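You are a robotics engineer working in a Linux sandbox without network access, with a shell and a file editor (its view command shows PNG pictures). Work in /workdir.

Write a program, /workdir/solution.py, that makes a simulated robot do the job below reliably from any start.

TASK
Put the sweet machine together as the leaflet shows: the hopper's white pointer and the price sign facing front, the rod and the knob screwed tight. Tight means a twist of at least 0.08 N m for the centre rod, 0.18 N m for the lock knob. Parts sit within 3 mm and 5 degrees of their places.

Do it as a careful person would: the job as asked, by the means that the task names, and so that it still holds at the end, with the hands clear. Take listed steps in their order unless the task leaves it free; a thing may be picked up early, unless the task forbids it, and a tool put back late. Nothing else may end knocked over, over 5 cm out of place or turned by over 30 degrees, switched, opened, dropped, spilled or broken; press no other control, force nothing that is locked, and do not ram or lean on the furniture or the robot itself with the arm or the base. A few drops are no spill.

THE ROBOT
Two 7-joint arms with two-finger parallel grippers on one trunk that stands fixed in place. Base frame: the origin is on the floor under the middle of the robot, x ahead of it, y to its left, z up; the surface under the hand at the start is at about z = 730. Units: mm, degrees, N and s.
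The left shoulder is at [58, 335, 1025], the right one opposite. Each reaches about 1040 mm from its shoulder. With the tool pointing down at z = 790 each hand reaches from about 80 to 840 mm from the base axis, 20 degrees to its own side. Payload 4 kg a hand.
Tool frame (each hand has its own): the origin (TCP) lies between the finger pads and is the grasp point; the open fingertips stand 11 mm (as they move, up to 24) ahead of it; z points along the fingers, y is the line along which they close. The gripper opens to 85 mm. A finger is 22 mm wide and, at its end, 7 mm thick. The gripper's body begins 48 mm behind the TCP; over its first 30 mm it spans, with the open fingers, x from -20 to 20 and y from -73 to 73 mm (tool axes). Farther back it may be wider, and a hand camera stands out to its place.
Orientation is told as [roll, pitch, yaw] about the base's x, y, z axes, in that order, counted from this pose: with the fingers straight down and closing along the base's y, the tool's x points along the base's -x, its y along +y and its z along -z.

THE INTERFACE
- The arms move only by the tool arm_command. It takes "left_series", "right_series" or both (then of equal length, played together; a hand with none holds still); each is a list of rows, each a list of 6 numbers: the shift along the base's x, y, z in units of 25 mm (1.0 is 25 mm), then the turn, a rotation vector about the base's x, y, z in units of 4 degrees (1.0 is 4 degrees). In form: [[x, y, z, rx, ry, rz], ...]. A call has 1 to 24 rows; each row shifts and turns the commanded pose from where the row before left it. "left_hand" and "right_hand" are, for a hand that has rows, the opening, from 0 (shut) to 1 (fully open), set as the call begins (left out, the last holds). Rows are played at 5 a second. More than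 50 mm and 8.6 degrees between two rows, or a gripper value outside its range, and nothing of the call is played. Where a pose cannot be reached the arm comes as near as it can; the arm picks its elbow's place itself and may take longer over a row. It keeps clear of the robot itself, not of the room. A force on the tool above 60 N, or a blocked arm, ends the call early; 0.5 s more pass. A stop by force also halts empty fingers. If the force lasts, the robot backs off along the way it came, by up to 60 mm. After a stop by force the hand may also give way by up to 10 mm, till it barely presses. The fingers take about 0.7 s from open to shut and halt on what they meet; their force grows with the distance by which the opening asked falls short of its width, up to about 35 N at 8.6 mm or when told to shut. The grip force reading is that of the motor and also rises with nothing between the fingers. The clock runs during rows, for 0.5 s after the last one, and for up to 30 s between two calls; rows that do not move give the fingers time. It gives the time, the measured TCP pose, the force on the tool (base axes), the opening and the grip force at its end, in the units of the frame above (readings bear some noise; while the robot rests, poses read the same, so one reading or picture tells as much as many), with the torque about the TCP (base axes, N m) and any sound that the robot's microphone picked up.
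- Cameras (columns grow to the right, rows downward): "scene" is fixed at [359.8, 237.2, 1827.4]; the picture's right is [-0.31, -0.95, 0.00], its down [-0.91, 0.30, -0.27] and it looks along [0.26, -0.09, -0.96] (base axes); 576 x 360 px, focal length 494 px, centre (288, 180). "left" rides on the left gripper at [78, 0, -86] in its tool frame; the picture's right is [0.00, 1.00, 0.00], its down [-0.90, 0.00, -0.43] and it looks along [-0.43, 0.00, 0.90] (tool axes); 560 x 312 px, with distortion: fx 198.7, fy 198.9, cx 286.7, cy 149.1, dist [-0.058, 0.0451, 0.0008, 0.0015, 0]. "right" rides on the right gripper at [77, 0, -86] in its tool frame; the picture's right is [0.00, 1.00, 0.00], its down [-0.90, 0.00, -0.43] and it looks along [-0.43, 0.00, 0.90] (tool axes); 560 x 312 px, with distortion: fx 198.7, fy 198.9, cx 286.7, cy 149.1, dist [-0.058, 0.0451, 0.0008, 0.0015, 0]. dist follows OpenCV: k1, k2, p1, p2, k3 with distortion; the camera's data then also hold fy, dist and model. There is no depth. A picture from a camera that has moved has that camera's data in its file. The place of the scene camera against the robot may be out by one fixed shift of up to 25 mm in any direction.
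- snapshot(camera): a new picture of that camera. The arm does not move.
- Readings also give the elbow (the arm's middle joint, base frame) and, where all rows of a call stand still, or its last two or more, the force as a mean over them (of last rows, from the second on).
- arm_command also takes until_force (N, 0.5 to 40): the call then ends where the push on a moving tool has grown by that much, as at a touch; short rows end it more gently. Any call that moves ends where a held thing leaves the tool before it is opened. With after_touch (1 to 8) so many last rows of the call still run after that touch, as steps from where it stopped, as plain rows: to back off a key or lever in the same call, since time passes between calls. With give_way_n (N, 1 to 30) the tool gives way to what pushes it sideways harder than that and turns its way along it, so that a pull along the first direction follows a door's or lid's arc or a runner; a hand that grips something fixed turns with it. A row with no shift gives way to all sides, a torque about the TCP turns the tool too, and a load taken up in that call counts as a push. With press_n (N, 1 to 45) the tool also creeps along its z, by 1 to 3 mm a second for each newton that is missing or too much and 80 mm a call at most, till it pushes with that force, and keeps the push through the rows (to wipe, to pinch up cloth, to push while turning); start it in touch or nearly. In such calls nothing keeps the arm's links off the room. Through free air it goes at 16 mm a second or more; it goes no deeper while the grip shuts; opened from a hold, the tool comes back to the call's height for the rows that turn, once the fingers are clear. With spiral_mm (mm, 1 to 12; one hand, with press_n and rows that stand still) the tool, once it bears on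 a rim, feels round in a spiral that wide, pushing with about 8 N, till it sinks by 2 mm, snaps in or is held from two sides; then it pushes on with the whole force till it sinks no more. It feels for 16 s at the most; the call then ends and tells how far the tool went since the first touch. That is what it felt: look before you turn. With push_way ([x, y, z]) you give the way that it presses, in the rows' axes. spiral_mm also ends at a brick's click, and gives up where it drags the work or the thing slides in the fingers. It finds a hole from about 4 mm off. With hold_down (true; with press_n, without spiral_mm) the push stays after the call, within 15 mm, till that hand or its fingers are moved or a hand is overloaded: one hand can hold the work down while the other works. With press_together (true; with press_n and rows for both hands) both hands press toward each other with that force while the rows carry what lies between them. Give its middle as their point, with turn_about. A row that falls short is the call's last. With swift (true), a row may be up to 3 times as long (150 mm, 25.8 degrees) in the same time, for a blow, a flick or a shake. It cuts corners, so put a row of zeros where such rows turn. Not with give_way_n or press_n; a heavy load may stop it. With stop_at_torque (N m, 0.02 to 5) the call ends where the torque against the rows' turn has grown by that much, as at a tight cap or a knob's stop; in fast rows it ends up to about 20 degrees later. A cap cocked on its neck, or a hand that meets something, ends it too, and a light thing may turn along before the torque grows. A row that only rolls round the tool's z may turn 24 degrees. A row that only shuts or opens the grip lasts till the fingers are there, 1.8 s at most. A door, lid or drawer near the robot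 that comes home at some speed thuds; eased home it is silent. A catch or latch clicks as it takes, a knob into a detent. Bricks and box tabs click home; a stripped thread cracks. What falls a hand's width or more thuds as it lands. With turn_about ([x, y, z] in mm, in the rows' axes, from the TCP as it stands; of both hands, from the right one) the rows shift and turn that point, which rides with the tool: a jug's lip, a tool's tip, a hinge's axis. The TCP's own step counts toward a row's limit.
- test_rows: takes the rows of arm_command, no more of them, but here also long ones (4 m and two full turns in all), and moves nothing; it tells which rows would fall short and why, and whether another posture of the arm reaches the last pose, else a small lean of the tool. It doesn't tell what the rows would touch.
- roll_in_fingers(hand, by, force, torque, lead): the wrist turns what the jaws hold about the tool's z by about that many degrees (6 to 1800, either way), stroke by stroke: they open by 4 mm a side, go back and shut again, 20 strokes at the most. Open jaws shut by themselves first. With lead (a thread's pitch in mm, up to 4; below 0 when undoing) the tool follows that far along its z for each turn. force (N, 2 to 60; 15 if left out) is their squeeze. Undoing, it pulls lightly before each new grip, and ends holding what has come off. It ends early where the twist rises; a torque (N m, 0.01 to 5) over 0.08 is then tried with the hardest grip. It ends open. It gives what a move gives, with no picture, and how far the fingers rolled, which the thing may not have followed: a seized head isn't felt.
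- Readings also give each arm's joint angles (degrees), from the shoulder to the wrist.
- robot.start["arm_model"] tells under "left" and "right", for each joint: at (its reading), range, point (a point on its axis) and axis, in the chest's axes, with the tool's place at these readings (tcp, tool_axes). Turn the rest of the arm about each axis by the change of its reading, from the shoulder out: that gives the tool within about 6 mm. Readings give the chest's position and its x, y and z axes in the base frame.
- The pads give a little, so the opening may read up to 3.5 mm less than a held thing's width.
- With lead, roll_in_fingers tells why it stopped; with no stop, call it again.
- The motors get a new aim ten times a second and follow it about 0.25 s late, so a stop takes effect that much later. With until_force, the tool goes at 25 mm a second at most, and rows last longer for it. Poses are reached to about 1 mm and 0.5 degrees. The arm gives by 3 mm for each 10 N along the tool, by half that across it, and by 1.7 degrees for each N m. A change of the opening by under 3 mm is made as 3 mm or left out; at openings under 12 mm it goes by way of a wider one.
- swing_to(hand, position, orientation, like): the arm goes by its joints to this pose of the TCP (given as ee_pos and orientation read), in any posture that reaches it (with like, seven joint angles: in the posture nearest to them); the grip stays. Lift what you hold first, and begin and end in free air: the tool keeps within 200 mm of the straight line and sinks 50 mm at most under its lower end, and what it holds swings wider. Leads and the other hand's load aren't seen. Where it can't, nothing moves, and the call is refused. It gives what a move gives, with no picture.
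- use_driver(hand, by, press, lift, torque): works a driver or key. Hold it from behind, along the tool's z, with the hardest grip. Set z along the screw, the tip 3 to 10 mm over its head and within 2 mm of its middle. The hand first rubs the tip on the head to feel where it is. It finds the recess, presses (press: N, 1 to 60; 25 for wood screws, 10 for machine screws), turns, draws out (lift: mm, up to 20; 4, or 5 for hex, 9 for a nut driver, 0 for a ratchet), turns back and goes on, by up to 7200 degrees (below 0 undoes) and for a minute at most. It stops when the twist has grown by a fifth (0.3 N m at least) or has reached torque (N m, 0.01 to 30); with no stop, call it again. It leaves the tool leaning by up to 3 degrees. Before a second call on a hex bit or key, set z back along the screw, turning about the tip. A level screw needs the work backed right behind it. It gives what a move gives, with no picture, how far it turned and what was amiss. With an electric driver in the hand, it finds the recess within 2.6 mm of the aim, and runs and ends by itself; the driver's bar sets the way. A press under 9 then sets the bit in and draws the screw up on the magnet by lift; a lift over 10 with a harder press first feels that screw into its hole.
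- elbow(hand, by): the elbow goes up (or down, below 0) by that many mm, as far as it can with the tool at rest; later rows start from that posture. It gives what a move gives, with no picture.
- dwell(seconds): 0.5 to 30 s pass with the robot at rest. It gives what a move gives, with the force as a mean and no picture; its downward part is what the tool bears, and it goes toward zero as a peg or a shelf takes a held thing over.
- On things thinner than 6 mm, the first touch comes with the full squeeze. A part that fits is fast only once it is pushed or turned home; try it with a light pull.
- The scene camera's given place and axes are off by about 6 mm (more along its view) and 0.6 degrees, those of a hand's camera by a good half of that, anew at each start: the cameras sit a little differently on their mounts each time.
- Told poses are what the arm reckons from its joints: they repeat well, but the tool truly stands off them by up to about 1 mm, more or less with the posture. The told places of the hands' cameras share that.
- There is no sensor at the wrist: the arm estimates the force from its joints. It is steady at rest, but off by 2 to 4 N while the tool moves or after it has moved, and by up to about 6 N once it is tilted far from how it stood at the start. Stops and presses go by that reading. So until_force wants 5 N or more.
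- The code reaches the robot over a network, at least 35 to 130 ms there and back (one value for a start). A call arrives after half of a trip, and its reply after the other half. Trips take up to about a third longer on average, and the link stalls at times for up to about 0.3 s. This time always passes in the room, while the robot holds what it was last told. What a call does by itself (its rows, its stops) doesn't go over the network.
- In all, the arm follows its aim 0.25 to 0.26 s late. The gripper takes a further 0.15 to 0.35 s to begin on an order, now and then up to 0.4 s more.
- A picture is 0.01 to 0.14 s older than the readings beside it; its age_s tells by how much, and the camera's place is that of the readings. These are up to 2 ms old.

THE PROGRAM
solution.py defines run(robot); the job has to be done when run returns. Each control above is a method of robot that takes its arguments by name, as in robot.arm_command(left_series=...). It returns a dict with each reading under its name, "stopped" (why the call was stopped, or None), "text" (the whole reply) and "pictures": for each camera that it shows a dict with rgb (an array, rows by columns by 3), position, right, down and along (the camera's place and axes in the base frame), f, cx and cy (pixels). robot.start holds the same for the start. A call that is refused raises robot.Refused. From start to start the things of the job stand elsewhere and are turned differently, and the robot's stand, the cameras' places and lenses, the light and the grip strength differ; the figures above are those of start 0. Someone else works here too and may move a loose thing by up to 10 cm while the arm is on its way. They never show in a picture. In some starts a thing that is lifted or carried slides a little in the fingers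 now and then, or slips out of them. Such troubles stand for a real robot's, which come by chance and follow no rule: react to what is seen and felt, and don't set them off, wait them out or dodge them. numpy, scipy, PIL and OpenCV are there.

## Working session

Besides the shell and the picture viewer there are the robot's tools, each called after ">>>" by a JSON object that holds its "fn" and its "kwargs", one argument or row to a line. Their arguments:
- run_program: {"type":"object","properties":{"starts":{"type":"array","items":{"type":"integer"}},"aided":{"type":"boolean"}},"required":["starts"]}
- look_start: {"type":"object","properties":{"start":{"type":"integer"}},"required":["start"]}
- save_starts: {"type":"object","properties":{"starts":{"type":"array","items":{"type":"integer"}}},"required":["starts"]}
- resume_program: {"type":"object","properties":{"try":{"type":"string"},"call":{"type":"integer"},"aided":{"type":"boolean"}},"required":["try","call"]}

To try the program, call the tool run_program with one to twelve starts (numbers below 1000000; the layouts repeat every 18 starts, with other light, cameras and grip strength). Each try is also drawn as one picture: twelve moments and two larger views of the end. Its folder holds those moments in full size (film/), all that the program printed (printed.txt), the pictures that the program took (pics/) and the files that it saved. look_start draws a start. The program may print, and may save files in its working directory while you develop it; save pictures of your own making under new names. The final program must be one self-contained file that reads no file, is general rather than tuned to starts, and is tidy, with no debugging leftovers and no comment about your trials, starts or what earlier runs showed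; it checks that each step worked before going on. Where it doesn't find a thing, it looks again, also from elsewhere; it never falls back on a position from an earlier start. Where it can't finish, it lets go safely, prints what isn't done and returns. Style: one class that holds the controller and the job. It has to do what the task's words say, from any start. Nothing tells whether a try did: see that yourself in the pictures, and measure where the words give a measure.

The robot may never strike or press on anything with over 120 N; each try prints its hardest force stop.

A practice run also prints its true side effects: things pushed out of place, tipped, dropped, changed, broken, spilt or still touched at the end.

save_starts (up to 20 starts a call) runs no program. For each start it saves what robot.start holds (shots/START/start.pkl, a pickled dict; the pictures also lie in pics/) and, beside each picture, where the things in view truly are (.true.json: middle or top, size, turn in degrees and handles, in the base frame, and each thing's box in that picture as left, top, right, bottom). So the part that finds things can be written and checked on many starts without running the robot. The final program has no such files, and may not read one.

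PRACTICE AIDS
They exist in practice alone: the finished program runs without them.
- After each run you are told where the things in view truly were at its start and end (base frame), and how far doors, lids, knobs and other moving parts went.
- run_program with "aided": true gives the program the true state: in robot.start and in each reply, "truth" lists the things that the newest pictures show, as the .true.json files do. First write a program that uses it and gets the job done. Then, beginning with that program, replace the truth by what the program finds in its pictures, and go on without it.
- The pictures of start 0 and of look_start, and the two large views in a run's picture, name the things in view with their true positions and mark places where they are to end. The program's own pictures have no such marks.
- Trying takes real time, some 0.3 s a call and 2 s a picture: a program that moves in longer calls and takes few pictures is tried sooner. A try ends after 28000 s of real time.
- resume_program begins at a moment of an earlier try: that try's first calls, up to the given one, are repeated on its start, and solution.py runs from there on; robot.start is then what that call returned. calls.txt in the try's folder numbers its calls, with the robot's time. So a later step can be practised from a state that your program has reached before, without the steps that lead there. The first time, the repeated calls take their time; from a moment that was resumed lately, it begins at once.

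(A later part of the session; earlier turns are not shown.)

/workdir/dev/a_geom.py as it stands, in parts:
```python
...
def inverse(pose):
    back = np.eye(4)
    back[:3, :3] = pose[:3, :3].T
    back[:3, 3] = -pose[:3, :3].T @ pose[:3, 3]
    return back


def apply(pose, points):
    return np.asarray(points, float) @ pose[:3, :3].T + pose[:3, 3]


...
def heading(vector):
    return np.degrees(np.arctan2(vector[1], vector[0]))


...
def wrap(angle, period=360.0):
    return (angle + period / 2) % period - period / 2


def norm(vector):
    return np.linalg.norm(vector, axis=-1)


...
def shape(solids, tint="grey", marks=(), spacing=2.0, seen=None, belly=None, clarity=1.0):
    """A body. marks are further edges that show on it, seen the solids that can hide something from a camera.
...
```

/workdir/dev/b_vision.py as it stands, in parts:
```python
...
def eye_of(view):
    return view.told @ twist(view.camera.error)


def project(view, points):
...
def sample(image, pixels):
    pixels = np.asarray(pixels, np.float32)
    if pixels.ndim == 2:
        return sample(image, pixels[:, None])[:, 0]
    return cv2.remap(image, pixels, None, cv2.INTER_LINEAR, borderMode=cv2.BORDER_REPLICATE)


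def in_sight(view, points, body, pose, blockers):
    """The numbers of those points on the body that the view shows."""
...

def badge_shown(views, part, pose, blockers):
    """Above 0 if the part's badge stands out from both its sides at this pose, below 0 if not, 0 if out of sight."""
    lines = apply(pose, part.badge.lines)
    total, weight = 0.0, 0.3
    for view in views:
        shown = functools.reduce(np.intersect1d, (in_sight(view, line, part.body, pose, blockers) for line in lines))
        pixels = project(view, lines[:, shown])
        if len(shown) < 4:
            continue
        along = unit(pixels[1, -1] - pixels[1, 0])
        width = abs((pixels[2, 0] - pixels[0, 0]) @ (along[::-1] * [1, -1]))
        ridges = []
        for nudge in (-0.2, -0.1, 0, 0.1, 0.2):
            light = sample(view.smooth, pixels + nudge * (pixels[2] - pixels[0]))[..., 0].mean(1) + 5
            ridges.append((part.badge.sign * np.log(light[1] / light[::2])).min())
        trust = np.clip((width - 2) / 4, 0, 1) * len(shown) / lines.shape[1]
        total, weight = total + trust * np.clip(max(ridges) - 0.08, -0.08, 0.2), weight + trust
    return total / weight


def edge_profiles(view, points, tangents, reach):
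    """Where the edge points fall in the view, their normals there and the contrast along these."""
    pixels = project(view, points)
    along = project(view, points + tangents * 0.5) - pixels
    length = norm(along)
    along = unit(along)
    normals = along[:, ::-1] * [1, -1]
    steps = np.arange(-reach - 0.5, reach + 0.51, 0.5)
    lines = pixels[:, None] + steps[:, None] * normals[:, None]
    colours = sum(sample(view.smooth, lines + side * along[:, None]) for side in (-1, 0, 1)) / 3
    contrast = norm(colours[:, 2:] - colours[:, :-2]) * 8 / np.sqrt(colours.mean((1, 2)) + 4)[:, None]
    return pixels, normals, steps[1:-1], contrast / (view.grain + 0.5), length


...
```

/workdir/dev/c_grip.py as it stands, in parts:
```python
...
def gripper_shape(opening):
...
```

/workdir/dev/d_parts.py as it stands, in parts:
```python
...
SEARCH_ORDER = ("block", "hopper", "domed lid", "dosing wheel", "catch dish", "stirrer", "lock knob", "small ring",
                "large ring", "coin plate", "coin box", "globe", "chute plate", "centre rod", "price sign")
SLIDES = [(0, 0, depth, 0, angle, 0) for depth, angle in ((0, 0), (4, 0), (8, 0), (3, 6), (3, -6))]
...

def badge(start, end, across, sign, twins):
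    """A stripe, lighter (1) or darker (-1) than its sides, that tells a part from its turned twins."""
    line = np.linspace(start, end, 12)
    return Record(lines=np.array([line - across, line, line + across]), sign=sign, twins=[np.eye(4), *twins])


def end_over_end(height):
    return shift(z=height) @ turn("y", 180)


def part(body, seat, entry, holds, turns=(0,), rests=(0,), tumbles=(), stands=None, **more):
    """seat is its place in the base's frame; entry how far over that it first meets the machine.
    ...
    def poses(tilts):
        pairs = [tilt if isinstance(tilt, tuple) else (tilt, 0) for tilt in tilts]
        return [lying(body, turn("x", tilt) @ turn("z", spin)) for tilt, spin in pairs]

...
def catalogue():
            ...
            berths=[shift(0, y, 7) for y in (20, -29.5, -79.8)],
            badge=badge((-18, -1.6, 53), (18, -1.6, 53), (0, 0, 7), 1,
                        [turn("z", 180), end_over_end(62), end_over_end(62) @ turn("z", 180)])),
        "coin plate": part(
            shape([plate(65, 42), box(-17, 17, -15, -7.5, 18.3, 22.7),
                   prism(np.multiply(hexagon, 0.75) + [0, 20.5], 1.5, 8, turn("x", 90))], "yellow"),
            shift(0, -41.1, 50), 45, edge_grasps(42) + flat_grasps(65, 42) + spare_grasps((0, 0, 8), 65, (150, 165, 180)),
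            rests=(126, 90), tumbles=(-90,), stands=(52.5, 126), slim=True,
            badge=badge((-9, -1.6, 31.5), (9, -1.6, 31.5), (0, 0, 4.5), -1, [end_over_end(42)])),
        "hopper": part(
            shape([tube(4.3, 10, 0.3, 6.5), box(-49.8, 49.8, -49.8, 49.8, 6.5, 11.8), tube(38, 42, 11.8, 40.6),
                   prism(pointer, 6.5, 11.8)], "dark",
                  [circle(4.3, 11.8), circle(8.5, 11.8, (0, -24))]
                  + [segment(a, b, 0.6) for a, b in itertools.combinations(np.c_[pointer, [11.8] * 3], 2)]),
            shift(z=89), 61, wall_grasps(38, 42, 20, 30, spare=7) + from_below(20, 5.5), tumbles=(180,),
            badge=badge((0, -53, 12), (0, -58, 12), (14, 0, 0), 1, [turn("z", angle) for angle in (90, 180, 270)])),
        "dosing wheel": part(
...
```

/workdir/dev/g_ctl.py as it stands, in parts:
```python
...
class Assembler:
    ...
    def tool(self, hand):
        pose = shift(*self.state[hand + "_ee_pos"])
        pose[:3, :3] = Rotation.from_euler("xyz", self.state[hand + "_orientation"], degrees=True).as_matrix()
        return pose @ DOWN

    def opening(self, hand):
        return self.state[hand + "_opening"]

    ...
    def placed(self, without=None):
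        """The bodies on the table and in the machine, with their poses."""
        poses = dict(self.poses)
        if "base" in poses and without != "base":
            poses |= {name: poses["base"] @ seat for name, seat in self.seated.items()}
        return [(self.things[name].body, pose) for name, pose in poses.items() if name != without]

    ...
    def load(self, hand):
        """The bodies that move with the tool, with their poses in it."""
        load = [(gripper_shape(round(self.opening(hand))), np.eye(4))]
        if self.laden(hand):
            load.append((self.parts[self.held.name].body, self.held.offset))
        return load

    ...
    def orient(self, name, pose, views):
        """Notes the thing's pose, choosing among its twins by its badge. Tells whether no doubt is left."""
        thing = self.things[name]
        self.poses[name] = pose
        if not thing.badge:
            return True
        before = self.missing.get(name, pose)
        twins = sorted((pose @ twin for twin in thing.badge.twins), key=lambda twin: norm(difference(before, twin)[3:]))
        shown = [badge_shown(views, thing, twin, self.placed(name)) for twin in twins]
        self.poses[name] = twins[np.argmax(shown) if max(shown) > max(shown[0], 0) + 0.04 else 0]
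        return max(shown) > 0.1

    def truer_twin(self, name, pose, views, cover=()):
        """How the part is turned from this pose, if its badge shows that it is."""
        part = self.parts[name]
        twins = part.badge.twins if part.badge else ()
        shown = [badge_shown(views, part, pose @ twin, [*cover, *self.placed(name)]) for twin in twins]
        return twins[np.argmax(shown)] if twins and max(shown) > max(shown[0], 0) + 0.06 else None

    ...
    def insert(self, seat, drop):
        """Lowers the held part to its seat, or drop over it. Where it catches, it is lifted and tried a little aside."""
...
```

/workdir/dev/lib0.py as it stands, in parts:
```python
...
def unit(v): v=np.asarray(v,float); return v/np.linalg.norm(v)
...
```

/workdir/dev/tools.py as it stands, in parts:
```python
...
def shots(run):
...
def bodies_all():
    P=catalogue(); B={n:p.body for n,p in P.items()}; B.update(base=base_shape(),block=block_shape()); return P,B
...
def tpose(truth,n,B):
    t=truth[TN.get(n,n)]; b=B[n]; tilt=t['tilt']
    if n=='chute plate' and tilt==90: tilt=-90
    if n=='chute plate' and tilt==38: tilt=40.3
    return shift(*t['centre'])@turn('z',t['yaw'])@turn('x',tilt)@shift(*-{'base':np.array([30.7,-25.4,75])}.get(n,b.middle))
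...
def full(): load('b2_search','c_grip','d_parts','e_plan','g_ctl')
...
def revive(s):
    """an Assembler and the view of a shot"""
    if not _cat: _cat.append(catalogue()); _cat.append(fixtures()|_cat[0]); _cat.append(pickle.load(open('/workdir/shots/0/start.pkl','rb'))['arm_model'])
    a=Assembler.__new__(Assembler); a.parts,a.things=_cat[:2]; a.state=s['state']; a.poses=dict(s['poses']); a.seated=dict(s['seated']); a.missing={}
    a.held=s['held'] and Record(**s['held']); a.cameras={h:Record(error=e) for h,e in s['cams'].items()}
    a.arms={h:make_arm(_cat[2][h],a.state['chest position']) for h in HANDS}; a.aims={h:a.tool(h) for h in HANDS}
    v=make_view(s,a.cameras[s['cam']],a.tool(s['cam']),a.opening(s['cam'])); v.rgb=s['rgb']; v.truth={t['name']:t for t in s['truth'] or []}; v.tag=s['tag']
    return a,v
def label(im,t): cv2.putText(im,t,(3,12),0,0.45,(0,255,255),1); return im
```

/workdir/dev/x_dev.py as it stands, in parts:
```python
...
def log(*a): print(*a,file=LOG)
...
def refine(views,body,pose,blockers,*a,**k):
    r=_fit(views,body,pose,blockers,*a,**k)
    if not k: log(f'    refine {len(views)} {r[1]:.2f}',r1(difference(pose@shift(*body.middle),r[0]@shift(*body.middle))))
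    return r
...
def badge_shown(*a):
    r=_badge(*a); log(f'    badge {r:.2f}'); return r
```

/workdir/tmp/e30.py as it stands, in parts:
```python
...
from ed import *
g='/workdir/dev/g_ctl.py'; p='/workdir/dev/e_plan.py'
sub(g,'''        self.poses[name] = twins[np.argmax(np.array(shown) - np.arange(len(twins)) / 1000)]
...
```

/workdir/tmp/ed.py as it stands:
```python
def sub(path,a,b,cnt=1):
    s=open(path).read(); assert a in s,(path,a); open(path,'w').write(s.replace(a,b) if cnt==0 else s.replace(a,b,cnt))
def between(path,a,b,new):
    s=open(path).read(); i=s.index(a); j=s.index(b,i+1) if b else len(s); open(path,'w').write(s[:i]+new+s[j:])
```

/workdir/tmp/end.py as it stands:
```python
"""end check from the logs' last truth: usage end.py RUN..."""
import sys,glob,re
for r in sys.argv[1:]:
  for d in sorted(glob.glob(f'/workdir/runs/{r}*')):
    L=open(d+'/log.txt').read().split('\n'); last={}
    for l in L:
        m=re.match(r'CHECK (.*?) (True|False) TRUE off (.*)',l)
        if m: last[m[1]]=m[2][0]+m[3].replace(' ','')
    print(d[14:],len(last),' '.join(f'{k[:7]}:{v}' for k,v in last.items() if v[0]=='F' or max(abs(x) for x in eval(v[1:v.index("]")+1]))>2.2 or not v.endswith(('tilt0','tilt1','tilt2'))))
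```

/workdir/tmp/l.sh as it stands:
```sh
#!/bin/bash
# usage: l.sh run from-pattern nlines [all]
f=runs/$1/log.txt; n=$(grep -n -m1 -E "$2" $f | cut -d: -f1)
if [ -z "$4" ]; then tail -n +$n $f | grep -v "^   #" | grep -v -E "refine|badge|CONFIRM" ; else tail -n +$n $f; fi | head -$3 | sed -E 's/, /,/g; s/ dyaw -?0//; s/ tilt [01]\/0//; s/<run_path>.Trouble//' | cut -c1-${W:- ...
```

```bash
cd /workdir; python3 tmp/end.py 023; grep -n -E "coin plate|badge" runs/023_start20/log.txt | grep -v "^[0-9]*:   #" | awk -F: '{ if ($0 ~ /badge/) printf "%s ", $0; else print "\n" $0 }' | sed -E 's/[0-9]+: +badge//g; s/, /,/g' | cut -c1-210 | grep -v "^$" | head -70
```

```text
023_start20 14 coin pl:T[0.9,0.5,0.0]yaw-180tilt179 domed l:T[2.6,-0.4,0.0]yaw120tilt0
023_start21 14 large r:T[0.0,-2.5,0.1]yaw-23tilt0 domed l:T[1.0,-2.4,0.0]yaw-45tilt0
023_start22 0 
023_start23 3 
023_start24 14 
023_start25 14 small r:T[1.1,-2.4,0.0]yaw-103tilt0
59:  CAND coin plate [(0.72,[375,-354,738],90),(0.65,[375,-354,738],90),(0.63,[375,-354,738],90),(0.39,[376,-360,738],126)]
 0.19  -0.07  -0.07  -0.07  0.00  0.00 
82:  PIC 20 right look_round<decide<survey coin plate
84:  PIC 21 right look_round<decide<survey coin plate
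86:  PIC 22 right look_round<decide<survey coin plate
87:  CAND coin plate [(0.79,[375,-354,738],90),(0.79,[375,-354,738],90),(0.46,[375,-350,738],126),(0.34,[376,-363,738],126)]
 0.00  0.00 
90:DECIDE coin plate True err [0.6,0.4,0.4] dyaw -180 tilt 90/90
 0.00  0.00  -0.05  0.00  0.00  0.00  0.00  0.00  0.00  0.00  0.00  0.00  0.11  0.00  -0.06  0.00  0.14  0.00  0.00  0.00  0.14 
337:PLAN coin plate right legs 2  w 65 call 277
340:  PIC 67 right take<<module> coin plate
341:  CONFIRM<  coin plate err [0.6,0.4,0.4] dyaw -180 tilt 90/90
 0.00  0.00 
346:  CONFIRM coin plate err [-0.1,1.2,0.3] dyaw -178 tilt 90/90
349:  PIC 68 right take<<module> coin plate
350:  CONFIRM<  coin plate err [-0.1,1.2,0.3] dyaw -178 tilt 90/90
 0.00  0.00 
355:  CONFIRM coin plate err [-0.2,0.6,0.3] dyaw -179 tilt 90/90
364:  PIC 69 right review_grip<put_down coin plate
369:  LOWER coin plate left 0.3 tried [157.8,237.2,-47.9,52.5,6.3,12.5] F [-0.5,-1.9,1.1]
372:PLAN coin plate right legs 1  w 65 call 305
374:  PIC 70 right take<<module> coin plate
375:  CONFIRM<  coin plate err [-1.0,1.0,-0.3] dyaw 180 tilt 52/126
 0.00  0.00 
380:  CONFIRM coin plate err [-0.5,-0.1,-0.3] dyaw -180 tilt 52/126
383:  PIC 71 right take<<module> coin plate
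384:  CONFIRM<  coin plate err [-0.5,-0.1,-0.3] dyaw -180 tilt 52/126
 -0.01  -0.01 
389:  CONFIRM coin plate err [-0.1,-0.3,-1.0] dyaw -179 tilt 53/126
398:  PIC 72 right look_aside<measure_held<insert<put_in coin plate
400:  PIC 73 right measure_held<insert<put_in coin plate
402:  PIC 74 left look_from<measure_held<insert<put_in coin plate
406:  MEASURE coin plate 0.72 step [-0.1,-0.3,0.6,0.1,-0.4,0.3] err [0.3,1.3,-0.7] dyaw -180 tilt 0/179 | seen off [-0.3,-0.3,59.3,0.3,0.0,-0.4] TRUE off [-0.1,-0.5,60.0] yaw 179 tilt 179
 -0.03  0.02 
412:  LOWER coin plate left 44.3 tried [-0.6,-0.3,44.3,-0.1,0.4,0.1] F [0.1,-0.2,3.3]
417:  LOWER coin plate left 44.4 tried [0.2,0.1,44.4,-0.1,-0.0,0.3] F [-0.1,0.3,1.2]
419:  PIC 75 right measure_held<insert<put_in coin plate
421:  MEASURE coin plate 0.71 step [-0.2,-0.1,-0.0,-0.1,-0.1,-0.0] err [-0.6,1.4,-0.0] dyaw -180 tilt 0/179 | seen off [0.5,0.3,48.1,0.0,0.0,0.1] TRUE off [-0.1,0.5,48.0] yaw -180 tilt 179
425:  LOWER coin plate left 44.2 tried [0.2,1.0,44.2,0.0,0.0,0.1] F [0.3,0.3,1.1]
430:  LOWER coin plate left 20.3 tried [0.0,-0.5,20.3,0.1,0.0,0.1] F [-1.3,0.6,0.2]
431:  PIC 76 right measure_held<insert<put_in coin plate
433:  MEASURE coin plate 0.70 step [-0.1,-0.2,0.0,0.1,-0.2,0.0] err [-0.3,1.1,-0.8] dyaw 180 tilt 0/179 | seen off [0.2,-0.2,20.4,0.2,-0.0,0.1] TRUE off [-0.1,-0.5,21.0] yaw -180 tilt 179
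436:  PIC 77 right check<put_in coin plate
438:  PIC 78 right look_from<check<put_in coin plate
441:  MEASURE coin plate 0.71 step [0.4,0.1,0.2,0.6,0.1,0.6] err [-0.6,0.9,-0.1] dyaw -180 tilt 1/179 | seen off [0.8,-0.5,-0.0,0.6,0.1,0.6] TRUE off [0.9,0.5,0.0] yaw -180 tilt 179
 0.04  -0.01  0.04 
446:  PIC 79 right look_from<check<put_in coin plate
448:  PIC 80 right look_from<check<put_in coin plate
450:  PIC 81 right look_from<check<put_in coin plate
456:  MEASURE coin plate 0.67 step [0.2,0.1,-1.0,0.5,-0.1,0.3] err [-0.0,0.5,-1.1] dyaw -180 tilt 0/179 | seen off [0.2,-0.1,-1.0,0.5,-0.1,0.4] TRUE off [0.9,0.5,0.0] yaw -180 tilt 179
 0.07  -0.02  0.07 
460:CHECK coin plate True TRUE off [0.9,0.5,0.0] yaw -180 tilt 179
 0.00  -0.06  -0.06  0.00  0.00  -0.07  -0.07  0.00  0.15  -0.07  -0.06  -0.06  0.15  0.17  0.00  0.00  0.00  0.17 
```

```bash
cd /workdir; export OMP_NUM_THREADS=1; cat > tmp/cp.py <<'E'
import sys; sys.path.insert(0,'dev'); import tools; tools.full(); from tools import *
P,B=bodies_all(); ims=[]
for run,ids in (('023_start20',(74,78,79,80)),('023_start21',None),('023_start25',None)):
    S=shots(run)
    ids=ids or [i for i,s in enumerate(S) if 'coin plate' in s['tag'] and 'look_from' in s['tag']][-2:]
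    for i in ids:
        a,v=revive(S[i]); t=v.truth.get('coin plate')
        if not t: continue
        c=project(v,np.array(t['centre'],float)); x,y=np.int32(c)
        im=v.rgb[max(y-36,0):y+36,max(x-45,0):x+45,::-1]; im=cv2.resize(im,(360,288),interpolation=cv2.INTER_CUBIC)
        ims.append(label(im.copy(),f'{run[4:]} {i} tilt{t["tilt"]}'))
while len(ims)%4: ims.append(ims[0]*0)
cv2.imwrite('tmp/o.png',np.vstack([np.hstack(ims[k:k+4]) for k in range(0,len(ims),4)]))
E
python3 tmp/cp.py; python3 - <<'E'
import json
for s in range(18):
    T={}
    for c in ['scene','left','right']:
        for t in json.load(open(f'/workdir/shots/{s}/pics/000_{c}.true.json'))['things']: T[t['name']]=t
    print(s, T['coin plate']['tilt'], end=' | ')
E
```

```text
0 126 | 1 126 | 2 90 | 3 126 | 4 126 | 5 126 | 6 126 | 7 126 | 8 126 | 9 126 | 10 126 | 11 126 | 12 126 | 13 126 | 14 126 | 15 126 | 16 126 | 17 126 | 
```

View /workdir/tmp/o.png

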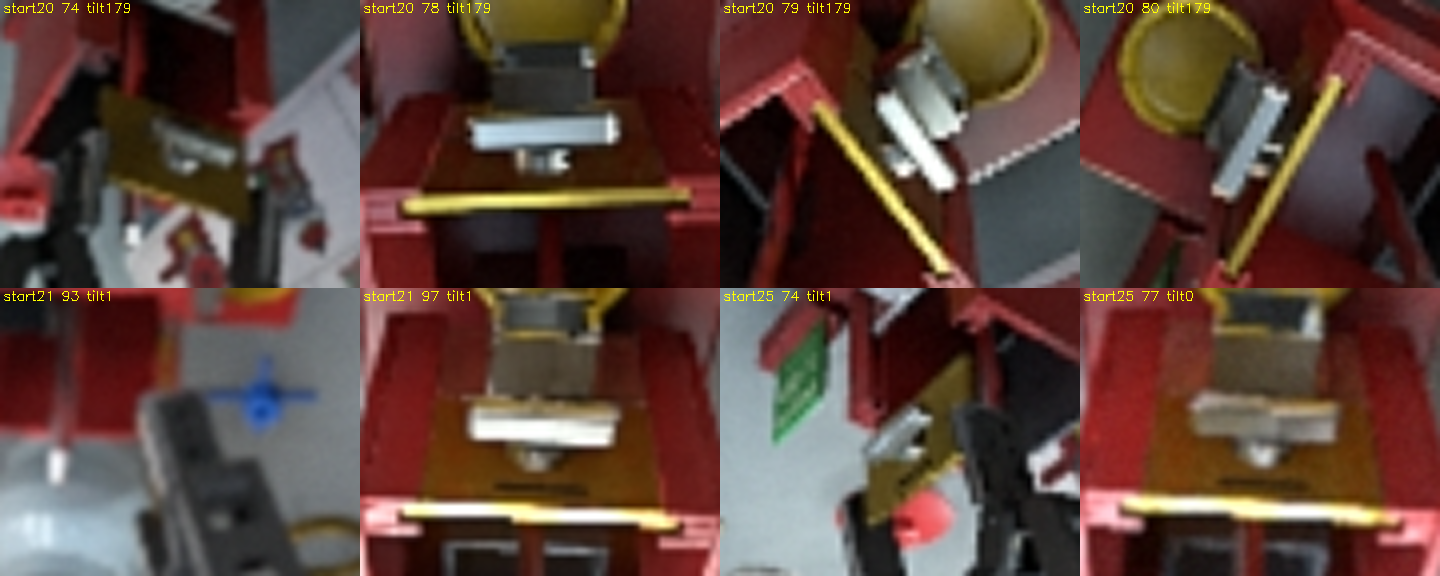

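```bash
cd /workdir; export OMP_NUM_THREADS=1; cat > tmp/bd.py <<'E'
import sys,glob; sys.path.insert(0,'dev'); import tools; tools.full(); from tools import *
P,B=bodies_all(); out=[]
for d in sorted(glob.glob('runs/0[12]*_start*')):
    run=d[5:]
    if run[:3] not in('018','019','020','023'): continue
    try: S=shots(run)
    except Exception as e: continue
    for i,s in enumerate(S):
        for n in('coin plate','price sign','hopper'):
            if not s['tag'].endswith(n) and not (n=='price sign' and 'recheck' in s['tag']): continue
            a,v=revive(s); t=v.truth.get(n); p=P[n]
            if not t or 'base' not in a.poses: continue
            cover=[]
            if a.held and a.held.name==n:
                pose=a.tool(a.held.hand)@a.held.offset; cover=[(gripper_shape(round(a.opening(a.held.hand))),a.tool(a.held.hand))]*(a.held.hand!=s['cam'])
            elif 'check' in s['tag']: pose=a.poses['base']@p.seat
            elif n in a.poses: pose=a.poses[n]
            else: pose=tpose(v.truth,n,B)
            if norm(apply(pose,p.body.middle)-t['centre'])>6: continue
            others=cover+a.placed(n)
            pose,share=refine([v],p.body,pose,others,(1.5,1.5,1,1,1,1.5))
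            if share<0.35: continue
            tw=[pose@x for x in p.badge.twins]
            k=np.argmin([abs(wrap(heading(x[:2,0])-t['yaw']))+abs(np.degrees(np.arccos(np.clip(x[2,2],-1,1)))-t['tilt']) for x in tw])
            out.append(dict(run=run,i=i,n=n,tag=s['tag'].split('<')[0],view=v,twins=tw,k=k,others=others)); del v.truth; v.gripper=round(a.opening(s['cam'])); v.smooth=np.float16(v.smooth); del v.rgb
pickle.dump(out,open('tmp/bd.pkl','wb')); print(len(out))
E
time python3 tmp/bd.py; ls -la tmp/bd.pkl
cat > tmp/bd2.py <<'E'
import sys,glob; sys.path.insert(0,'dev'); import tools; tools.full(); from tools import *
P,B=bodies_all(); D=pickle.load(open('tmp/bd.pkl','rb'))
for n in sys.argv[1].split(','):
  rows={}
  for d in D:
    if d['n']!=n: continue
    v=d['view']; v.gripper=gripper_shape(v.gripper); v.smooth=np.float32(v.smooth)
    sh=[badge_shown([v],P[n],x,d['others']) for x in d['twins']]; t=sh.pop(d['k'])
    if t or any(sh): rows.setdefault(d['run'],[]).append(f"{d['i']}{d['tag'][:1] if d['tag']!='look_from' else 'F'}:{t*100:.0f}/{max(sh)*100:.0f}"+(f",{min(sh)*100:.0f}" if len(sh)>1 and 0 else ''))
  print(n)
  for r,x in rows.items(): print(' ',r.replace('_start','s'),' '.join(x)[:260])
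E
python3 tmp/bd2.py "coin plate,price sign,hopper"
```

```text
219
-rw-r--r-- 1 agent agent 231514185 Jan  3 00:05 tmp/bd.pkl
coin plate
  023s20 71t:-1/-1 72l:1/-5 73m:2/-5 74F:0/3 75m:2/-6 76m:1/-4 77c:-0/2 78F:-1/5 79F:-0/4
  023s21 74t:15/0 75t:11/0 77t:15/0 78t:15/0 89t:15/0 90t:15/0 91l:15/0 92m:15/0 94m:12/0 95m:15/0 96c:15/0 97F:15/0
  023s24 74t:14/0 75t:15/0 79m:15/0 80m:15/0 81c:14/0 82F:14/0
  023s25 71t:8/-1 72l:15/-1 73m:15/-1 74F:-5/0 75m:15/0 76c:-1/-0 77F:15/0
price sign
  018s1 31l:0/0
  023s20 35l:0/0 63F:11/0 66F:14/0 149F:15/0 150c:15/0 151F:15/0
  023s21 38l:-1/0 39l:0/0 70F:15/0 175c:-2/0 176F:15/0 177c:15/0 178F:15/0
  023s23 38l:-0/0 39l:0/0 94l:6/0 105s:-3/0 110s:-2/0 118s:15/0 123s:15/0
  023s24 35l:-1/0 36l:0/0 64F:0/0 67F:15/0 70F:0/0 163F:15/0 164c:15/0 165F:15/0
  023s25 32l:0/0 60F:0/0 63F:15/0 64F:7/0 66F:0/0 141F:15/0 142c:15/0 143F:15/0
hopper
  023s20 82t:0/0 83t:0/0 84l:0/8 85m:0/0 86m:0/0 87c:0/0 88F:15/0
  023s21 98t:15/0 99t:15/0 100r:15/0 101t:15/-4 102t:14/0 103l:0/0 104m:0/0 105m:0/0 106m:0/0 107c:2/0 108F:15/0
  023s24 83t:15/-4 84t:0/0 85l:0/0 86m:0/3 87m:0/0 88m:0/0 89F:15/0 90m:0/0 91m:0/0 92F:15/0 93m:0/0 94m:0/0 95F:15/0 96r:0/0 97l:15/0 98l:15/0 99l:15/-6 100t:15/-5 101t:0/0 102l:0/0 103m:0/5 104m:0/0 105c:-0/0 106F:15/3
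  023s25 78t:15/-3 79t:0/0 80l:0/0 81m:0/0 82m:0/0 83c:6/0 84F:15/0
real	0m8.131s
user	0m7.080s
sys	0m0.964s
```

```bash
cd /workdir; export OMP_NUM_THREADS=1; cat > tmp/bd3.py <<'E'
import sys,glob; sys.path.insert(0,'dev'); import tools; tools.full(); from tools import *
P,B=bodies_all(); D=pickle.load(open('tmp/bd.pkl','rb')); ims=[]
for d in D:
    if d['n']!='coin plate' or (d['run'][-2:],d['i']) not in [('20',i) for i in(71,72,73,74,75,77,78,79,80)]+[('21',i) for i in(75,92,96,97)]+[('24',i) for i in(80,82)]+[('25',i) for i in(71,73,74,76,77)]: continue
    v=d['view']; v.gripper=gripper_shape(v.gripper); v.smooth=np.float32(v.smooth); T=d['twins'][d['k']]
    X,Z=np.meshgrid(np.arange(-35,35,0.25),np.arange(45,-3,-0.25)); pts=apply(T,np.stack([X,0*X-1.6,Z],-1))
    im=sample(v.smooth,project(v,pts))[:,:,::-1]; im=np.uint8(255*np.clip(im/255,0,1)**0.6)
    eye=apply(inverse(T),eye_of(v)[:3,3])-[0,0,21]
    ims.append(label(im.copy(),f"{d['run'][-2:]} {d['i']} graze{np.degrees(np.arcsin(-unit(eye)[1])):.0f} d{norm(eye):.0f}"))
while len(ims)%5: ims.append(ims[0]*0)
cv2.imwrite('tmp/o.png',np.vstack([np.hstack(ims[k:k+5]) for k in range(0,len(ims),5)]))
E
python3 tmp/bd3.py
```

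```text
(no output)
```

View /workdir/tmp/o.png

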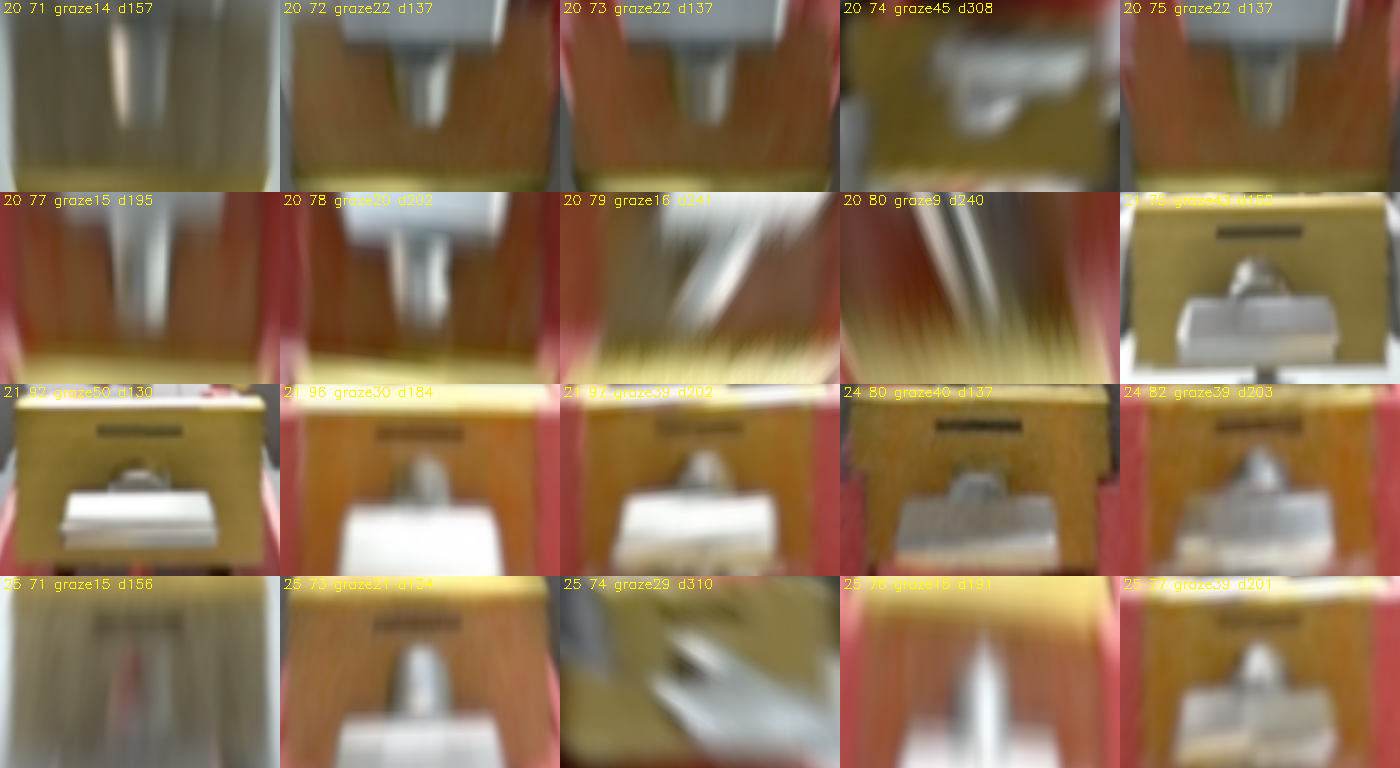

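```bash
cd /workdir; export OMP_NUM_THREADS=1; cat > tmp/e31.py <<'E'
import sys; sys.path.insert(0,'/workdir/tmp')
from ed import *
g='/workdir/dev/g_ctl.py'; b='/workdir/dev/b_vision.py'; d='/workdir/dev/d_parts.py'
between(b,'def badge_shown','def edge_profiles','''def badge_shown(views, part, pose, blockers):
    """Above 0 if the part's badge stands out from all beside it at this pose, below 0 if not, 0 if out of sight."""
    lines = apply(pose, part.badge.lines)
    total, weight = 0.0, 0.3
    for view in views:
        sights = [in_sight(view, line, part.body, pose, blockers) for line in lines]
        shown = functools.reduce(np.intersect1d, sights[:3])
        if len(shown) < 4:
            continue
        sights[:3] = [shown] * 3
        pixels = [project(view, line[sight]) for line, sight in zip(lines, sights) if len(sight) >= 4]
        along, across = unit(pixels[0][-1] - pixels[0][0]), (pixels[2] - pixels[1]).mean(0)
        ridges = []
        for nudge in (-0.2, -0.1, 0, 0.1, 0.2):
            light = np.array([sample(view.smooth, line + nudge * across)[:, 0].mean() + 5 for line in pixels])
            ridges.append((part.badge.sign * np.log(light[0] / light[1:])).min())
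        trust = np.clip((abs(across @ (along[::-1] * [1, -1])) - 2) / 4, 0, 1) * len(shown) / lines.shape[1]
        total, weight = total + trust * np.clip(max(ridges) - 0.08, -0.08, 0.2), weight + trust
    return total / weight


''')
between(d,'def badge(','def end_over_end','''def badge(start, end, across, sign, twins, flanks=()):
    """A stripe, lighter (1) or darker (-1) than its sides and flanks, that tells a part from its turned twins."""
    line = np.linspace(start, end, 12)
    return Record(lines=np.array([line, line - across, line + across, *(line + flank for flank in flanks)]),
                  sign=sign, twins=[np.eye(4), *twins])


''')
sub(d,'badge((-9, -1.6, 31.5), (9, -1.6, 31.5), (0, 0, 4.5), -1, [end_over_end(42)])','badge((-7, -1.6, 34), (7, -1.6, 34), (0, 0, 4), -1, [end_over_end(42)], [(-20, 0, 0), (20, 0, 0)])')
E
python3 tmp/e31.py; python3 tmp/bd2.py "coin plate"
```

```text
coin plate
  023s20 71t:0/-3 72l:0/-6 73m:0/-6 74F:0/-5 75m:0/-5 76m:0/-6 77c:0/1 78F:0/-3 79F:0/-1
  023s21 74t:15/0 75t:15/0 77t:15/0 78t:15/0 89t:15/0 90t:15/0 91l:15/0 92m:15/0 94m:15/0 95m:15/0 96c:14/0 97F:15/0
  023s24 74t:14/0 75t:15/0 79m:15/0 80m:15/0 81c:14/0 82F:15/0
  023s25 71t:7/0 72l:15/0 73m:15/0 74F:3/0 75m:15/0 76c:-2/0 77F:15/0
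```

```bash
cd /workdir; export OMP_NUM_THREADS=1; cat > tmp/e32.py <<'E'
import sys; sys.path.insert(0,'/workdir/tmp')
from ed import *
g='/workdir/dev/g_ctl.py'; b='/workdir/dev/b_vision.py'
sub(b,'def edge_profiles','''def likeliest_twin(shown):
    """The first of the twins, unless another clearly shows the badge, or the only other one is left to have it."""
    best = np.argmax(shown)
    lacking = len(shown) == 2 and shown[0] < -0.025 < shown[1]
    return best if lacking or shown[best] > max(shown[0], 0) + 0.055 else 0


def edge_profiles''')
sub(g,'twins[np.argmax(shown) if max(shown) > max(shown[0], 0) + 0.04 else 0]','twins[likeliest_twin(shown)]')
sub(g,'return twins[np.argmax(shown)] if twins and max(shown) > max(shown[0], 0) + 0.06 else None','return twins[likeliest_twin(shown)] if twins and likeliest_twin(shown) else None')
E
python3 tmp/e32.py; W=175 tmp/l.sh 023_start23 "PLAN coin box" 400 | grep -E "LOWER|MEASURE|MACHINE|TROUBLE|PLAN|CHECK" | sed -E 's/coin box //; s/ \| seen off/|seen/; s/err.*dyaw/ dyaw/' | head -76
```

```text
PLAN right legs 1  w 65 call 166
  MACHINE 0.55  dyaw -1
  MEASURE 0.53 step [7.1,-0.1,0.2,0.3,-9.8,1.3]  dyaw -1 tilt 9/29|seen [16.0,-5.8,133.6,-8.6,0.5,-1.1] TRUE off [17.1,-18.0,140.2] yaw -1 ti
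  LOWER left 56.4 tried [-5.6,-7.2,56.1,-1.8,0.1,0.1] F [1.3,2.7,0.2]
  LOWER left 52.4 tried [-5.4,-4.3,52.4,0.1,-0.1,0.1] F [1.0,0.2,1.2]
  MACHINE 0.14  dyaw -3
  MEASURE 0.14 step [-1.4,-0.0,-0.9,-0.0,-0.9,0.1]  dyaw -1 tilt 1/88|seen [-5.6,-6.8,55.9,-0.7,-0.1,-0.1] TRUE off [5.1,16.2,107.2] yaw -3
  MACHINE 0.14  dyaw -3
  MACHINE 0.43  dyaw -3
  MEASURE 0.25 step [-1.4,-0.2,-0.3,0.6,-1.0,0.1] err [-12.9,2.3,-51.7] tilt 1/88|seen [-7.1,-4.5,55.2,-0.9,0.4,0.2] TRUE off [5.1,16.2,107.2] yaw -3 tilt 88
  LOWER left 52.1 tried [-5.5,-3.8,52.1,0.1,0.4,-0.1] F [2.3,1.2,0.7]
  LOWER left 52.4 tried [-5.2,-3.6,52.4,0.2,0.2,0.2] F [3.3,1.3,0.6]
  LOWER left 52.2 tried [-5.6,-3.8,52.2,0.1,0.3,-0.2] F [1.4,0.4,1.9]
  LOWER left 52.1 tried [-5.0,-4.2,52.1,-0.1,0.1,0.0] F [1.0,2.4,2.1]
  LOWER left 52.3 tried [-5.7,-3.7,52.3,0.2,0.3,-0.1] F [0.9,2.7,0.8]
  MACHINE 0.15  dyaw -4
  MACHINE 0.48  dyaw -2
  MEASURE 0.31 step [0.1,-0.0,0.8,-0.3,-8.2,0.2]  dyaw -1 tilt 8/87|seen [-6.7,-7.5,56.2,-8.0,0.1,-0.2] TRUE off [7.0,15.1,108.2] yaw -3 ti
  LOWER left 54.6 tried [-5.0,-1.3,54.6,0.3,0.3,-0.1] F [-0.1,0.9,1.3]
  LOWER left 57.9 tried [-4.8,-1.9,58.0,0.3,0.5,-0.1] F [-0.6,2.4,0.6]
  LOWER left 57.5 tried [-5.1,-2.0,57.5,0.1,0.3,-0.2] F [0.5,4.6,-0.1]
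  LOWER left 60.4 tried [-4.9,-2.9,60.4,0.2,0.2,-0.2] F [-0.6,1.9,2.0]
  LOWER left 62.7 tried [-4.6,-3.7,62.7,-0.1,-0.2,-0.0] F [1.2,2.4,1.0]
  MACHINE 0.19  dyaw -5
  MEASURE 0.19 step [-2.2,0.1,-1.6,-0.4,1.8,0.1]  dyaw -1 tilt 2/79|seen [-4.4,-5.1,65.6,1.7,-0.4,-0.3] TRUE off [10.1,13.4,120.2] yaw -4 t
  MACHINE 0.18  dyaw -5
  MACHINE 0.49  dyaw -3
  MEASURE 0.29 step [-1.6,0.2,-1.8,-0.6,1.5,0.1]  dyaw -1 tilt 2/79|seen [-4.9,-2.8,66.3,1.5,-0.6,0.1] TRUE off [9.1,13.5,120.2] yaw -4 til
  LOWER left 66.5 tried [-5.6,-5.8,66.5,0.0,-0.2,0.0] F [2.3,1.0,2.8]
  LOWER left 66.6 tried [-4.6,-6.1,66.6,0.0,0.1,1.7] F [1.4,2.9,1.9]
  LOWER left 66.6 tried [-6.1,-6.1,66.6,0.0,0.1,1.6] F [0.9,1.5,1.9]
  LOWER left 66.7 tried [-5.3,-7.2,66.7,0.0,0.1,-1.6] F [0.9,2.1,3.3]
  LOWER left 66.0 tried [-6.0,-5.5,66.0,0.0,0.4,-1.4] F [0.3,0.9,1.3]
  MACHINE 0.15  dyaw -5
  MACHINE 0.49  dyaw -3
  MEASURE 0.45 step [4.2,0.2,-10.1,0.9,2.7,-0.3] err [-14.6,3.0,-42.7] tilt 3/81|seen [-6.3,-7.3,79.4,2.7,0.9,-0.8] TRUE off [10.0,11.4,122.2] yaw -6 tilt 81
  LOWER left 36.8 tried [-4.9,-1.8,36.8,0.1,0.1,-1.7] F [1.9,1.0,2.1]
  LOWER left 33.1 tried [-4.8,-1.3,33.1,-0.3,-0.2,-3.4] F [4.9,4.1,2.8]
  LOWER left 34.5 tried [-4.8,-1.5,34.5,-0.0,-0.0,-0.2] F [3.3,3.0,0.5]
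  LOWER left 34.1 tried [-5.4,-2.0,34.1,-0.2,-0.1,-2.7] F [2.9,-0.6,1.9]
  LOWER left 34.1 tried [-5.5,-2.0,34.1,-0.2,0.2,-0.7] F [-1.6,0.6,1.7]
  MACHINE 0.20  dyaw -5
  MEASURE 0.20 step [-0.2,-0.0,-0.3,0.2,0.0,-0.1] err [-16.5,2.9,-42.9] tilt 0/84|seen [-5.4,-2.2,37.2,-0.2,0.2,-0.5] TRUE off [11.3,18.4,80.2] yaw -6 tilt 84
  MACHINE 0.23  dyaw -4
  MACHINE 0.45  dyaw -3
  MEASURE 0.41 step [-0.1,-0.3,-0.2,0.2,-0.0,0.4] err [-16.4,3.5,-42.8] tilt 1/84|seen [-3.7,-1.4,37.4,-0.3,0.6,-1.9] TRUE off [11.3,18.4,80.2] yaw -6 tilt 84
  LOWER left 34.4 tried [-4.0,-1.0,34.4,0.1,0.0,-2.8] F [5.0,2.2,2.0]
  LOWER left 36.2 tried [-4.1,-1.6,36.2,0.0,0.2,-1.5] F [1.7,1.2,1.8]
  LOWER left 34.2 tried [-5.0,-1.5,34.2,-0.1,0.2,-2.1] F [6.2,2.0,2.0]
  LOWER left 34.2 tried [-4.3,-2.0,34.2,-0.3,0.4,-1.0] F [-2.2,1.9,2.7]
  LOWER left 34.3 tried [-4.0,-1.9,34.3,-0.2,-0.2,-3.0] F [2.6,2.7,1.7]
  MACHINE 0.24  dyaw -4
  MACHINE 0.50  dyaw -2
  MEASURE 0.42 step [1.7,0.0,-2.0,0.4,-0.0,0.0] err [-17.0,2.2,-41.3] tilt 0/84|seen [-3.6,-1.6,38.8,-0.2,-0.1,-3.0] TRUE off [9.3,18.5,80.2] yaw -7 tilt 84
  LOWER left 36.7 tried [-5.2,-1.4,36.7,-0.3,0.2,-1.9] F [-0.7,0.8,2.5]
TROUBLE : it does not go in
  LOWER left 5.9 tried [480.5,-149.2,-6.2,0.6,-0.2,-87.6] F [0.1,0.5,1.7]
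PLAN right legs 2  w 51.6 call 458
  LOWER left -0.7 tried [283.8,-160.4,-12.8,-0.1,-0.2,-74.0] F [-0.2,1.2,1.0]
PLAN left legs 1  w 65 call 483
  MACHINE 0.45  dyaw -3
  MEASURE 0.45 step [0.6,-0.2,-0.8,0.1,0.0,0.4]  dyaw -1|seen [4.5,4.1,98.9,0.1,0.3,-1.7] TRUE off [9.6,4.4,98.2] yaw -4 tilt 0
  LOWER left 83.6 tried [0.2,-0.2,83.6,-0.3,-0.2,0.1] F [1.5,-0.6,1.4]
  LOWER left 83.5 tried [-0.7,0.6,83.5,-0.3,-0.2,0.1] F [1.5,-0.9,0.2]
  MACHINE 0.71  dyaw -1
  MEASURE 0.71 step [0.2,0.0,-0.6,-0.1,-0.1,0.0] err [0.2,0.4,1.8] tilt 0/1|seen [3.4,1.6,86.7,-0.4,-0.2,-1.8] TRUE off [4.4,0.7,85.2] yaw -3 tilt 1
  LOWER left 84.5 tried [0.1,1.8,84.5,0.3,-0.0,0.2] F [1.3,0.5,0.2]
  LOWER left 84.5 tried [0.3,-1.4,84.4,-0.1,-0.4,0.3] F [0.2,-0.4,0.2]
  LOWER left 17.8 tried [-0.2,0.4,17.7,-0.3,0.3,0.4] F [-3.5,1.2,1.9]
  MACHINE 0.62  dyaw -1
  MEASURE 0.62 step [0.3,0.0,-0.3,-0.0,-0.2,0.0]  dyaw -1 tilt 1/1|seen [0.6,0.6,18.3,-0.5,0.2,0.2] TRUE off [1.4,-0.1,16.2] yaw 0 tilt 1
  MACHINE 0.71  dyaw -1
  MACHINE 0.74  dyaw -1
  MEASURE 0.71 step [0.0,-0.5,-0.1,0.3,-0.1,0.2]  dyaw -1|seen [-0.5,-0.9,-0.3,0.3,-0.1,0.2] TRUE off [0.4,-0.1,-0.8] yaw 0 tilt 0
CHECK True TRUE off [0.4,-0.1,-0.8] yaw 0 tilt 0
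PLAN chute plate left legs 1  w 65 call 557
```

```bash
cd /workdir; W=230 tmp/l.sh 023_start23 "PLAN coin box" 50 all | grep -v -E "refine|CONFIRM|PIC" | cut -c1-230; export OMP_NUM_THREADS=1; cat > tmp/cb.py <<'E'
import sys; sys.path.insert(0,'dev'); import tools; tools.full(); from tools import *
P,B=bodies_all(); ims=[]; S=shots(sys.argv[1])
for i in eval(sys.argv[2]):
    a,v=revive(S[i]); ims.append(label(np.ascontiguousarray(np.uint8(255*(v.rgb[:,:,::-1]/255)**0.75)),f"{i} {v.tag[:30]}"))
while len(ims)%2: ims.append(ims[0]*0)
cv2.imwrite('tmp/o.png',np.vstack([np.hstack(ims[k:k+2]) for k in range(0,len(ims),2)]))
E
grep -E "PIC.*coin box" runs/023_start23/log.txt | head -12
```

```text
PLAN coin box right legs 1  w 65 call 166
   #167 t=314.4 l arm_c n=14  -> [500.7,320.3,979.7] F[0.5,1.4,0.8] M[0.02,-0.14,0.11] o=84.8 q=[-1,15,-2,102,1,53,66]  
   #168 t=317.6 l arm_c n=13  -> [419.6,519.7,1061.3] F[1.2,-1.4,-0.3] M[0.18,0.07,0.02] o=84.8 q=[-10,13,22,88,-5,78,6]  
   #169 t=320.4 r arm_c n=11  -> [588.8,-352.8,889.3] F[-1.3,1.3,1.1] M[0.1,-0.19,0.06] o=85.3 q=[27,43,27,82,7,60,-99]  
   #172 t=322.5 r arm_c n=1 {'right_hand': 1.0} -> [588.7,-353.0,890.0] F[-1.5,1.1,1.2] M[0.09,-0.19,0.07] o=85.3 q=[27,43,27,82,7,60,-99]  
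   #173 t=325.9 r arm_c n=14 {'until_force': 10} -> [589.8,-375.6,839.7] F[0.3,3.4,2.1] M[-0.13,0.1,0.07] o=85.3 q=[25,46,27,86,8,52,-99]  
   #176 t=327.9 r arm_c n=1  -> [590.6,-376.5,839.1] F[-0.8,2.6,2.1] M[-0.21,-0.09,0.09] o=85.3 q=[25,46,27,87,7,51,-98]  
   #178 t=332.2 r arm_c n=13 {'until_force': 8} -> [590.7,-387.5,817.5] F[-1.7,1.7,1.5] M[-0.12,-0.22,0.07] o=85.3 q=[23,48,27,87,7,49,-98]  
   #180 t=334.1 r arm_c n=1  -> [591.0,-387.5,816.3] F[-2.5,1.9,1.4] M[-0.05,-0.38,0.15] o=85.3 q=[23,48,27,87,7,48,-98]  
   #182 t=335.9 r arm_c n=1  -> [590.9,-387.0,817.0] F[-2.1,1.3,0.5] M[-0.1,-0.4,0.04] o=85.3 q=[24,48,27,88,7,48,-98]  
   #184 t=338.4 r arm_c n=1 {'right_hand': 0.61} -> [591.1,-386.8,817.3] F[-1.9,1.3,0.7] M[-0.16,-0.34,0.03] o=64.9 q=[24,48,27,88,7,48,-98]  
   #185 t=341.0 r arm_c n=10 {'until_force': 25} -> [591.0,-387.0,857.2] F[0.8,1.1,1.7] M[0.05,0.1,-0.13] o=64.9 q=[24,44,28,86,7,52,-96]  
   #186 t=343.1 r arm_c n=7  -> [594.6,-337.0,926.6] F[-0.4,1.6,1.6] M[-0.03,-0.01,0.02] o=64.9 q=[29,40,28,79,7,65,-98]  
   #187 t=347.3 r arm_c n=15  -> [675.7,-125.7,979.3] F[0.0,1.7,1.4] M[-0.07,0.13,-0.19] o=64.9 q=[32,45,14,53,7,75,-69]  
   #188 t=350.9 r arm_c n=15  -> [769.1,78.5,947.4] F[16.8,-2.3,18.7] M[-0.48,0.08,-0.17] o=64.9 q=[36,67,7,16,10,74,-38]  
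   #189 t=353.1 r arm_c n=8 {'until_force': 10} -> [741.1,69.6,961.0] F[3.3,3.2,3.7] M[-0.2,-0.18,-0.37] o=65.1 q=[37,59,6,29,10,70,-38]  
   #192 t=355.8 r arm_c n=9 {'until_force': 10} -> [748.5,70.1,957.3] F[-2.0,1.5,1.4] M[-0.15,-0.22,-0.24] o=65.1 q=[37,61,6,26,10,71,-38] stopped in row 5 (right hand): the force on the tool changed by as muc 
  MACHINE 0.55 err [-1.1,0.7,0.2] dyaw -1
  MEASURE coin box 0.53 step [7.1,-0.1,0.2,0.3,-9.8,1.3] err [11.3,1.1,-6.5] dyaw -1 tilt 9/29 | seen off [16.0,-5.8,133.6,-8.6,0.5,-1.1] TRUE off [17.1,-18.0,140.2] yaw -1 tilt 29
   #195 t=359.1 r arm_c n=5  -> [763.5,76.4,932.5] F[20.6,-3.7,18.1] M[-0.4,-0.23,-0.34] o=64.9 q=[42,57,12,46,16,48,-47]  
   #197 t=361.4 r arm_c n=3  -> [748.7,89.1,908.8] F[19.9,0.3,13.6] M[-0.06,0.05,-0.23] o=64.9 q=[43,59,11,45,15,50,-47]  
   #199 t=367.3 r arm_c n=21 {'until_force': 6} -> [743.7,92.4,881.8] F[1.6,2.9,0.1] M[-0.25,-0.06,-0.43] o=64.9 q=[43,60,11,45,14,49,-47] stopped in row 21 (right hand): the force on the tool changed by as mu 
  LOWER coin box left 56.4 tried [-5.6,-7.2,56.1,-1.8,0.1,0.1] F [1.3,2.7,0.2]
   #201 t=369.2 r arm_c n=1  -> [743.6,92.8,886.1] F[-1.1,2.9,0.7] M[-0.35,-0.08,-0.16] o=64.9 q=[43,60,11,45,14,49,-47]  
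   #202 t=370.0 r arm_c n=1  -> [743.6,91.5,885.2] F[2.4,2.1,1.4] M[-0.14,-0.07,-0.36] o=64.9 q=[44,59,13,49,16,46,-49]  
   #204 t=371.9 r arm_c n=1  -> [743.6,91.5,885.2] F[3.0,1.1,2.7] M[-0.17,-0.03,-0.26] o=64.9 q=[44,60,13,48,16,47,-49]  
   #206 t=376.6 r arm_c n=22 {'until_force': 6} -> [743.9,92.2,877.5] F[1.3,0.3,1.2] M[0.05,0.16,-0.2] o=64.9 q=[44,60,13,48,16,45,-49] stopped in row 15 (right hand): the force on the tool changed by as mu 
  LOWER coin box left 52.4 tried [-5.4,-4.3,52.4,0.1,-0.1,0.1] F [1.0,0.2,1.2]
   #208 t=378.5 r arm_c n=1  -> [743.7,92.5,880.8] F[1.6,0.2,0.1] M[-0.09,0.19,-0.07] o=64.9 q=[44,60,13,48,16,46,-49]  
  MACHINE 0.14 err [6.6,-6.5,0.0] dyaw -3
  MEASURE coin box 0.14 step [-1.4,-0.0,-0.9,-0.0,-0.9,0.1] err [-13.2,1.8,-51.2] dyaw -1 tilt 1/88 | seen off [-5.6,-6.8,55.9,-0.7,-0.1,-0.1] TRUE off [5.1,16.2,107.2] yaw -3 tilt 88
   #213 t=384.7 l arm_c n=13  -> [738.8,252.8,974.2] F[-0.7,0.5,2.2] M[0.26,-0.11,0.06] o=84.8 q=[-9,64,13,28,-55,99,-77]  
   #216 t=389.1 l arm_c n=13  -> [419.4,521.2,1059.9] F[-0.3,-1.1,-0.1] M[0.16,-0.22,0.1] o=84.8 q=[-10,13,22,88,-5,78,6]  
  MACHINE 0.14 err [5.9,-6.3,0.3] dyaw -3
  MACHINE 0.43 err [-0.2,-1.5,-0.5] dyaw -3
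  PIC 48 right take<<module> coin box
  PIC 49 right take<<module> coin box
  PIC 50 right look_aside<measure_held<insert<put_in coin box
  PIC 51 right measure_held<insert<put_in coin box
  PIC 52 right measure_held<insert<put_in coin box
  PIC 53 right measure_held<insert<put_in coin box
  PIC 54 left look_from<measure_held<insert<put_in coin box
  PIC 55 right measure_held<insert<put_in coin box
  PIC 56 left look_from<measure_held<insert<put_in coin box
  PIC 57 right measure_held<insert<put_in coin box
  PIC 58 right measure_held<insert<put_in coin box
  PIC 59 left look_from<measure_held<insert<put_in coin box
```

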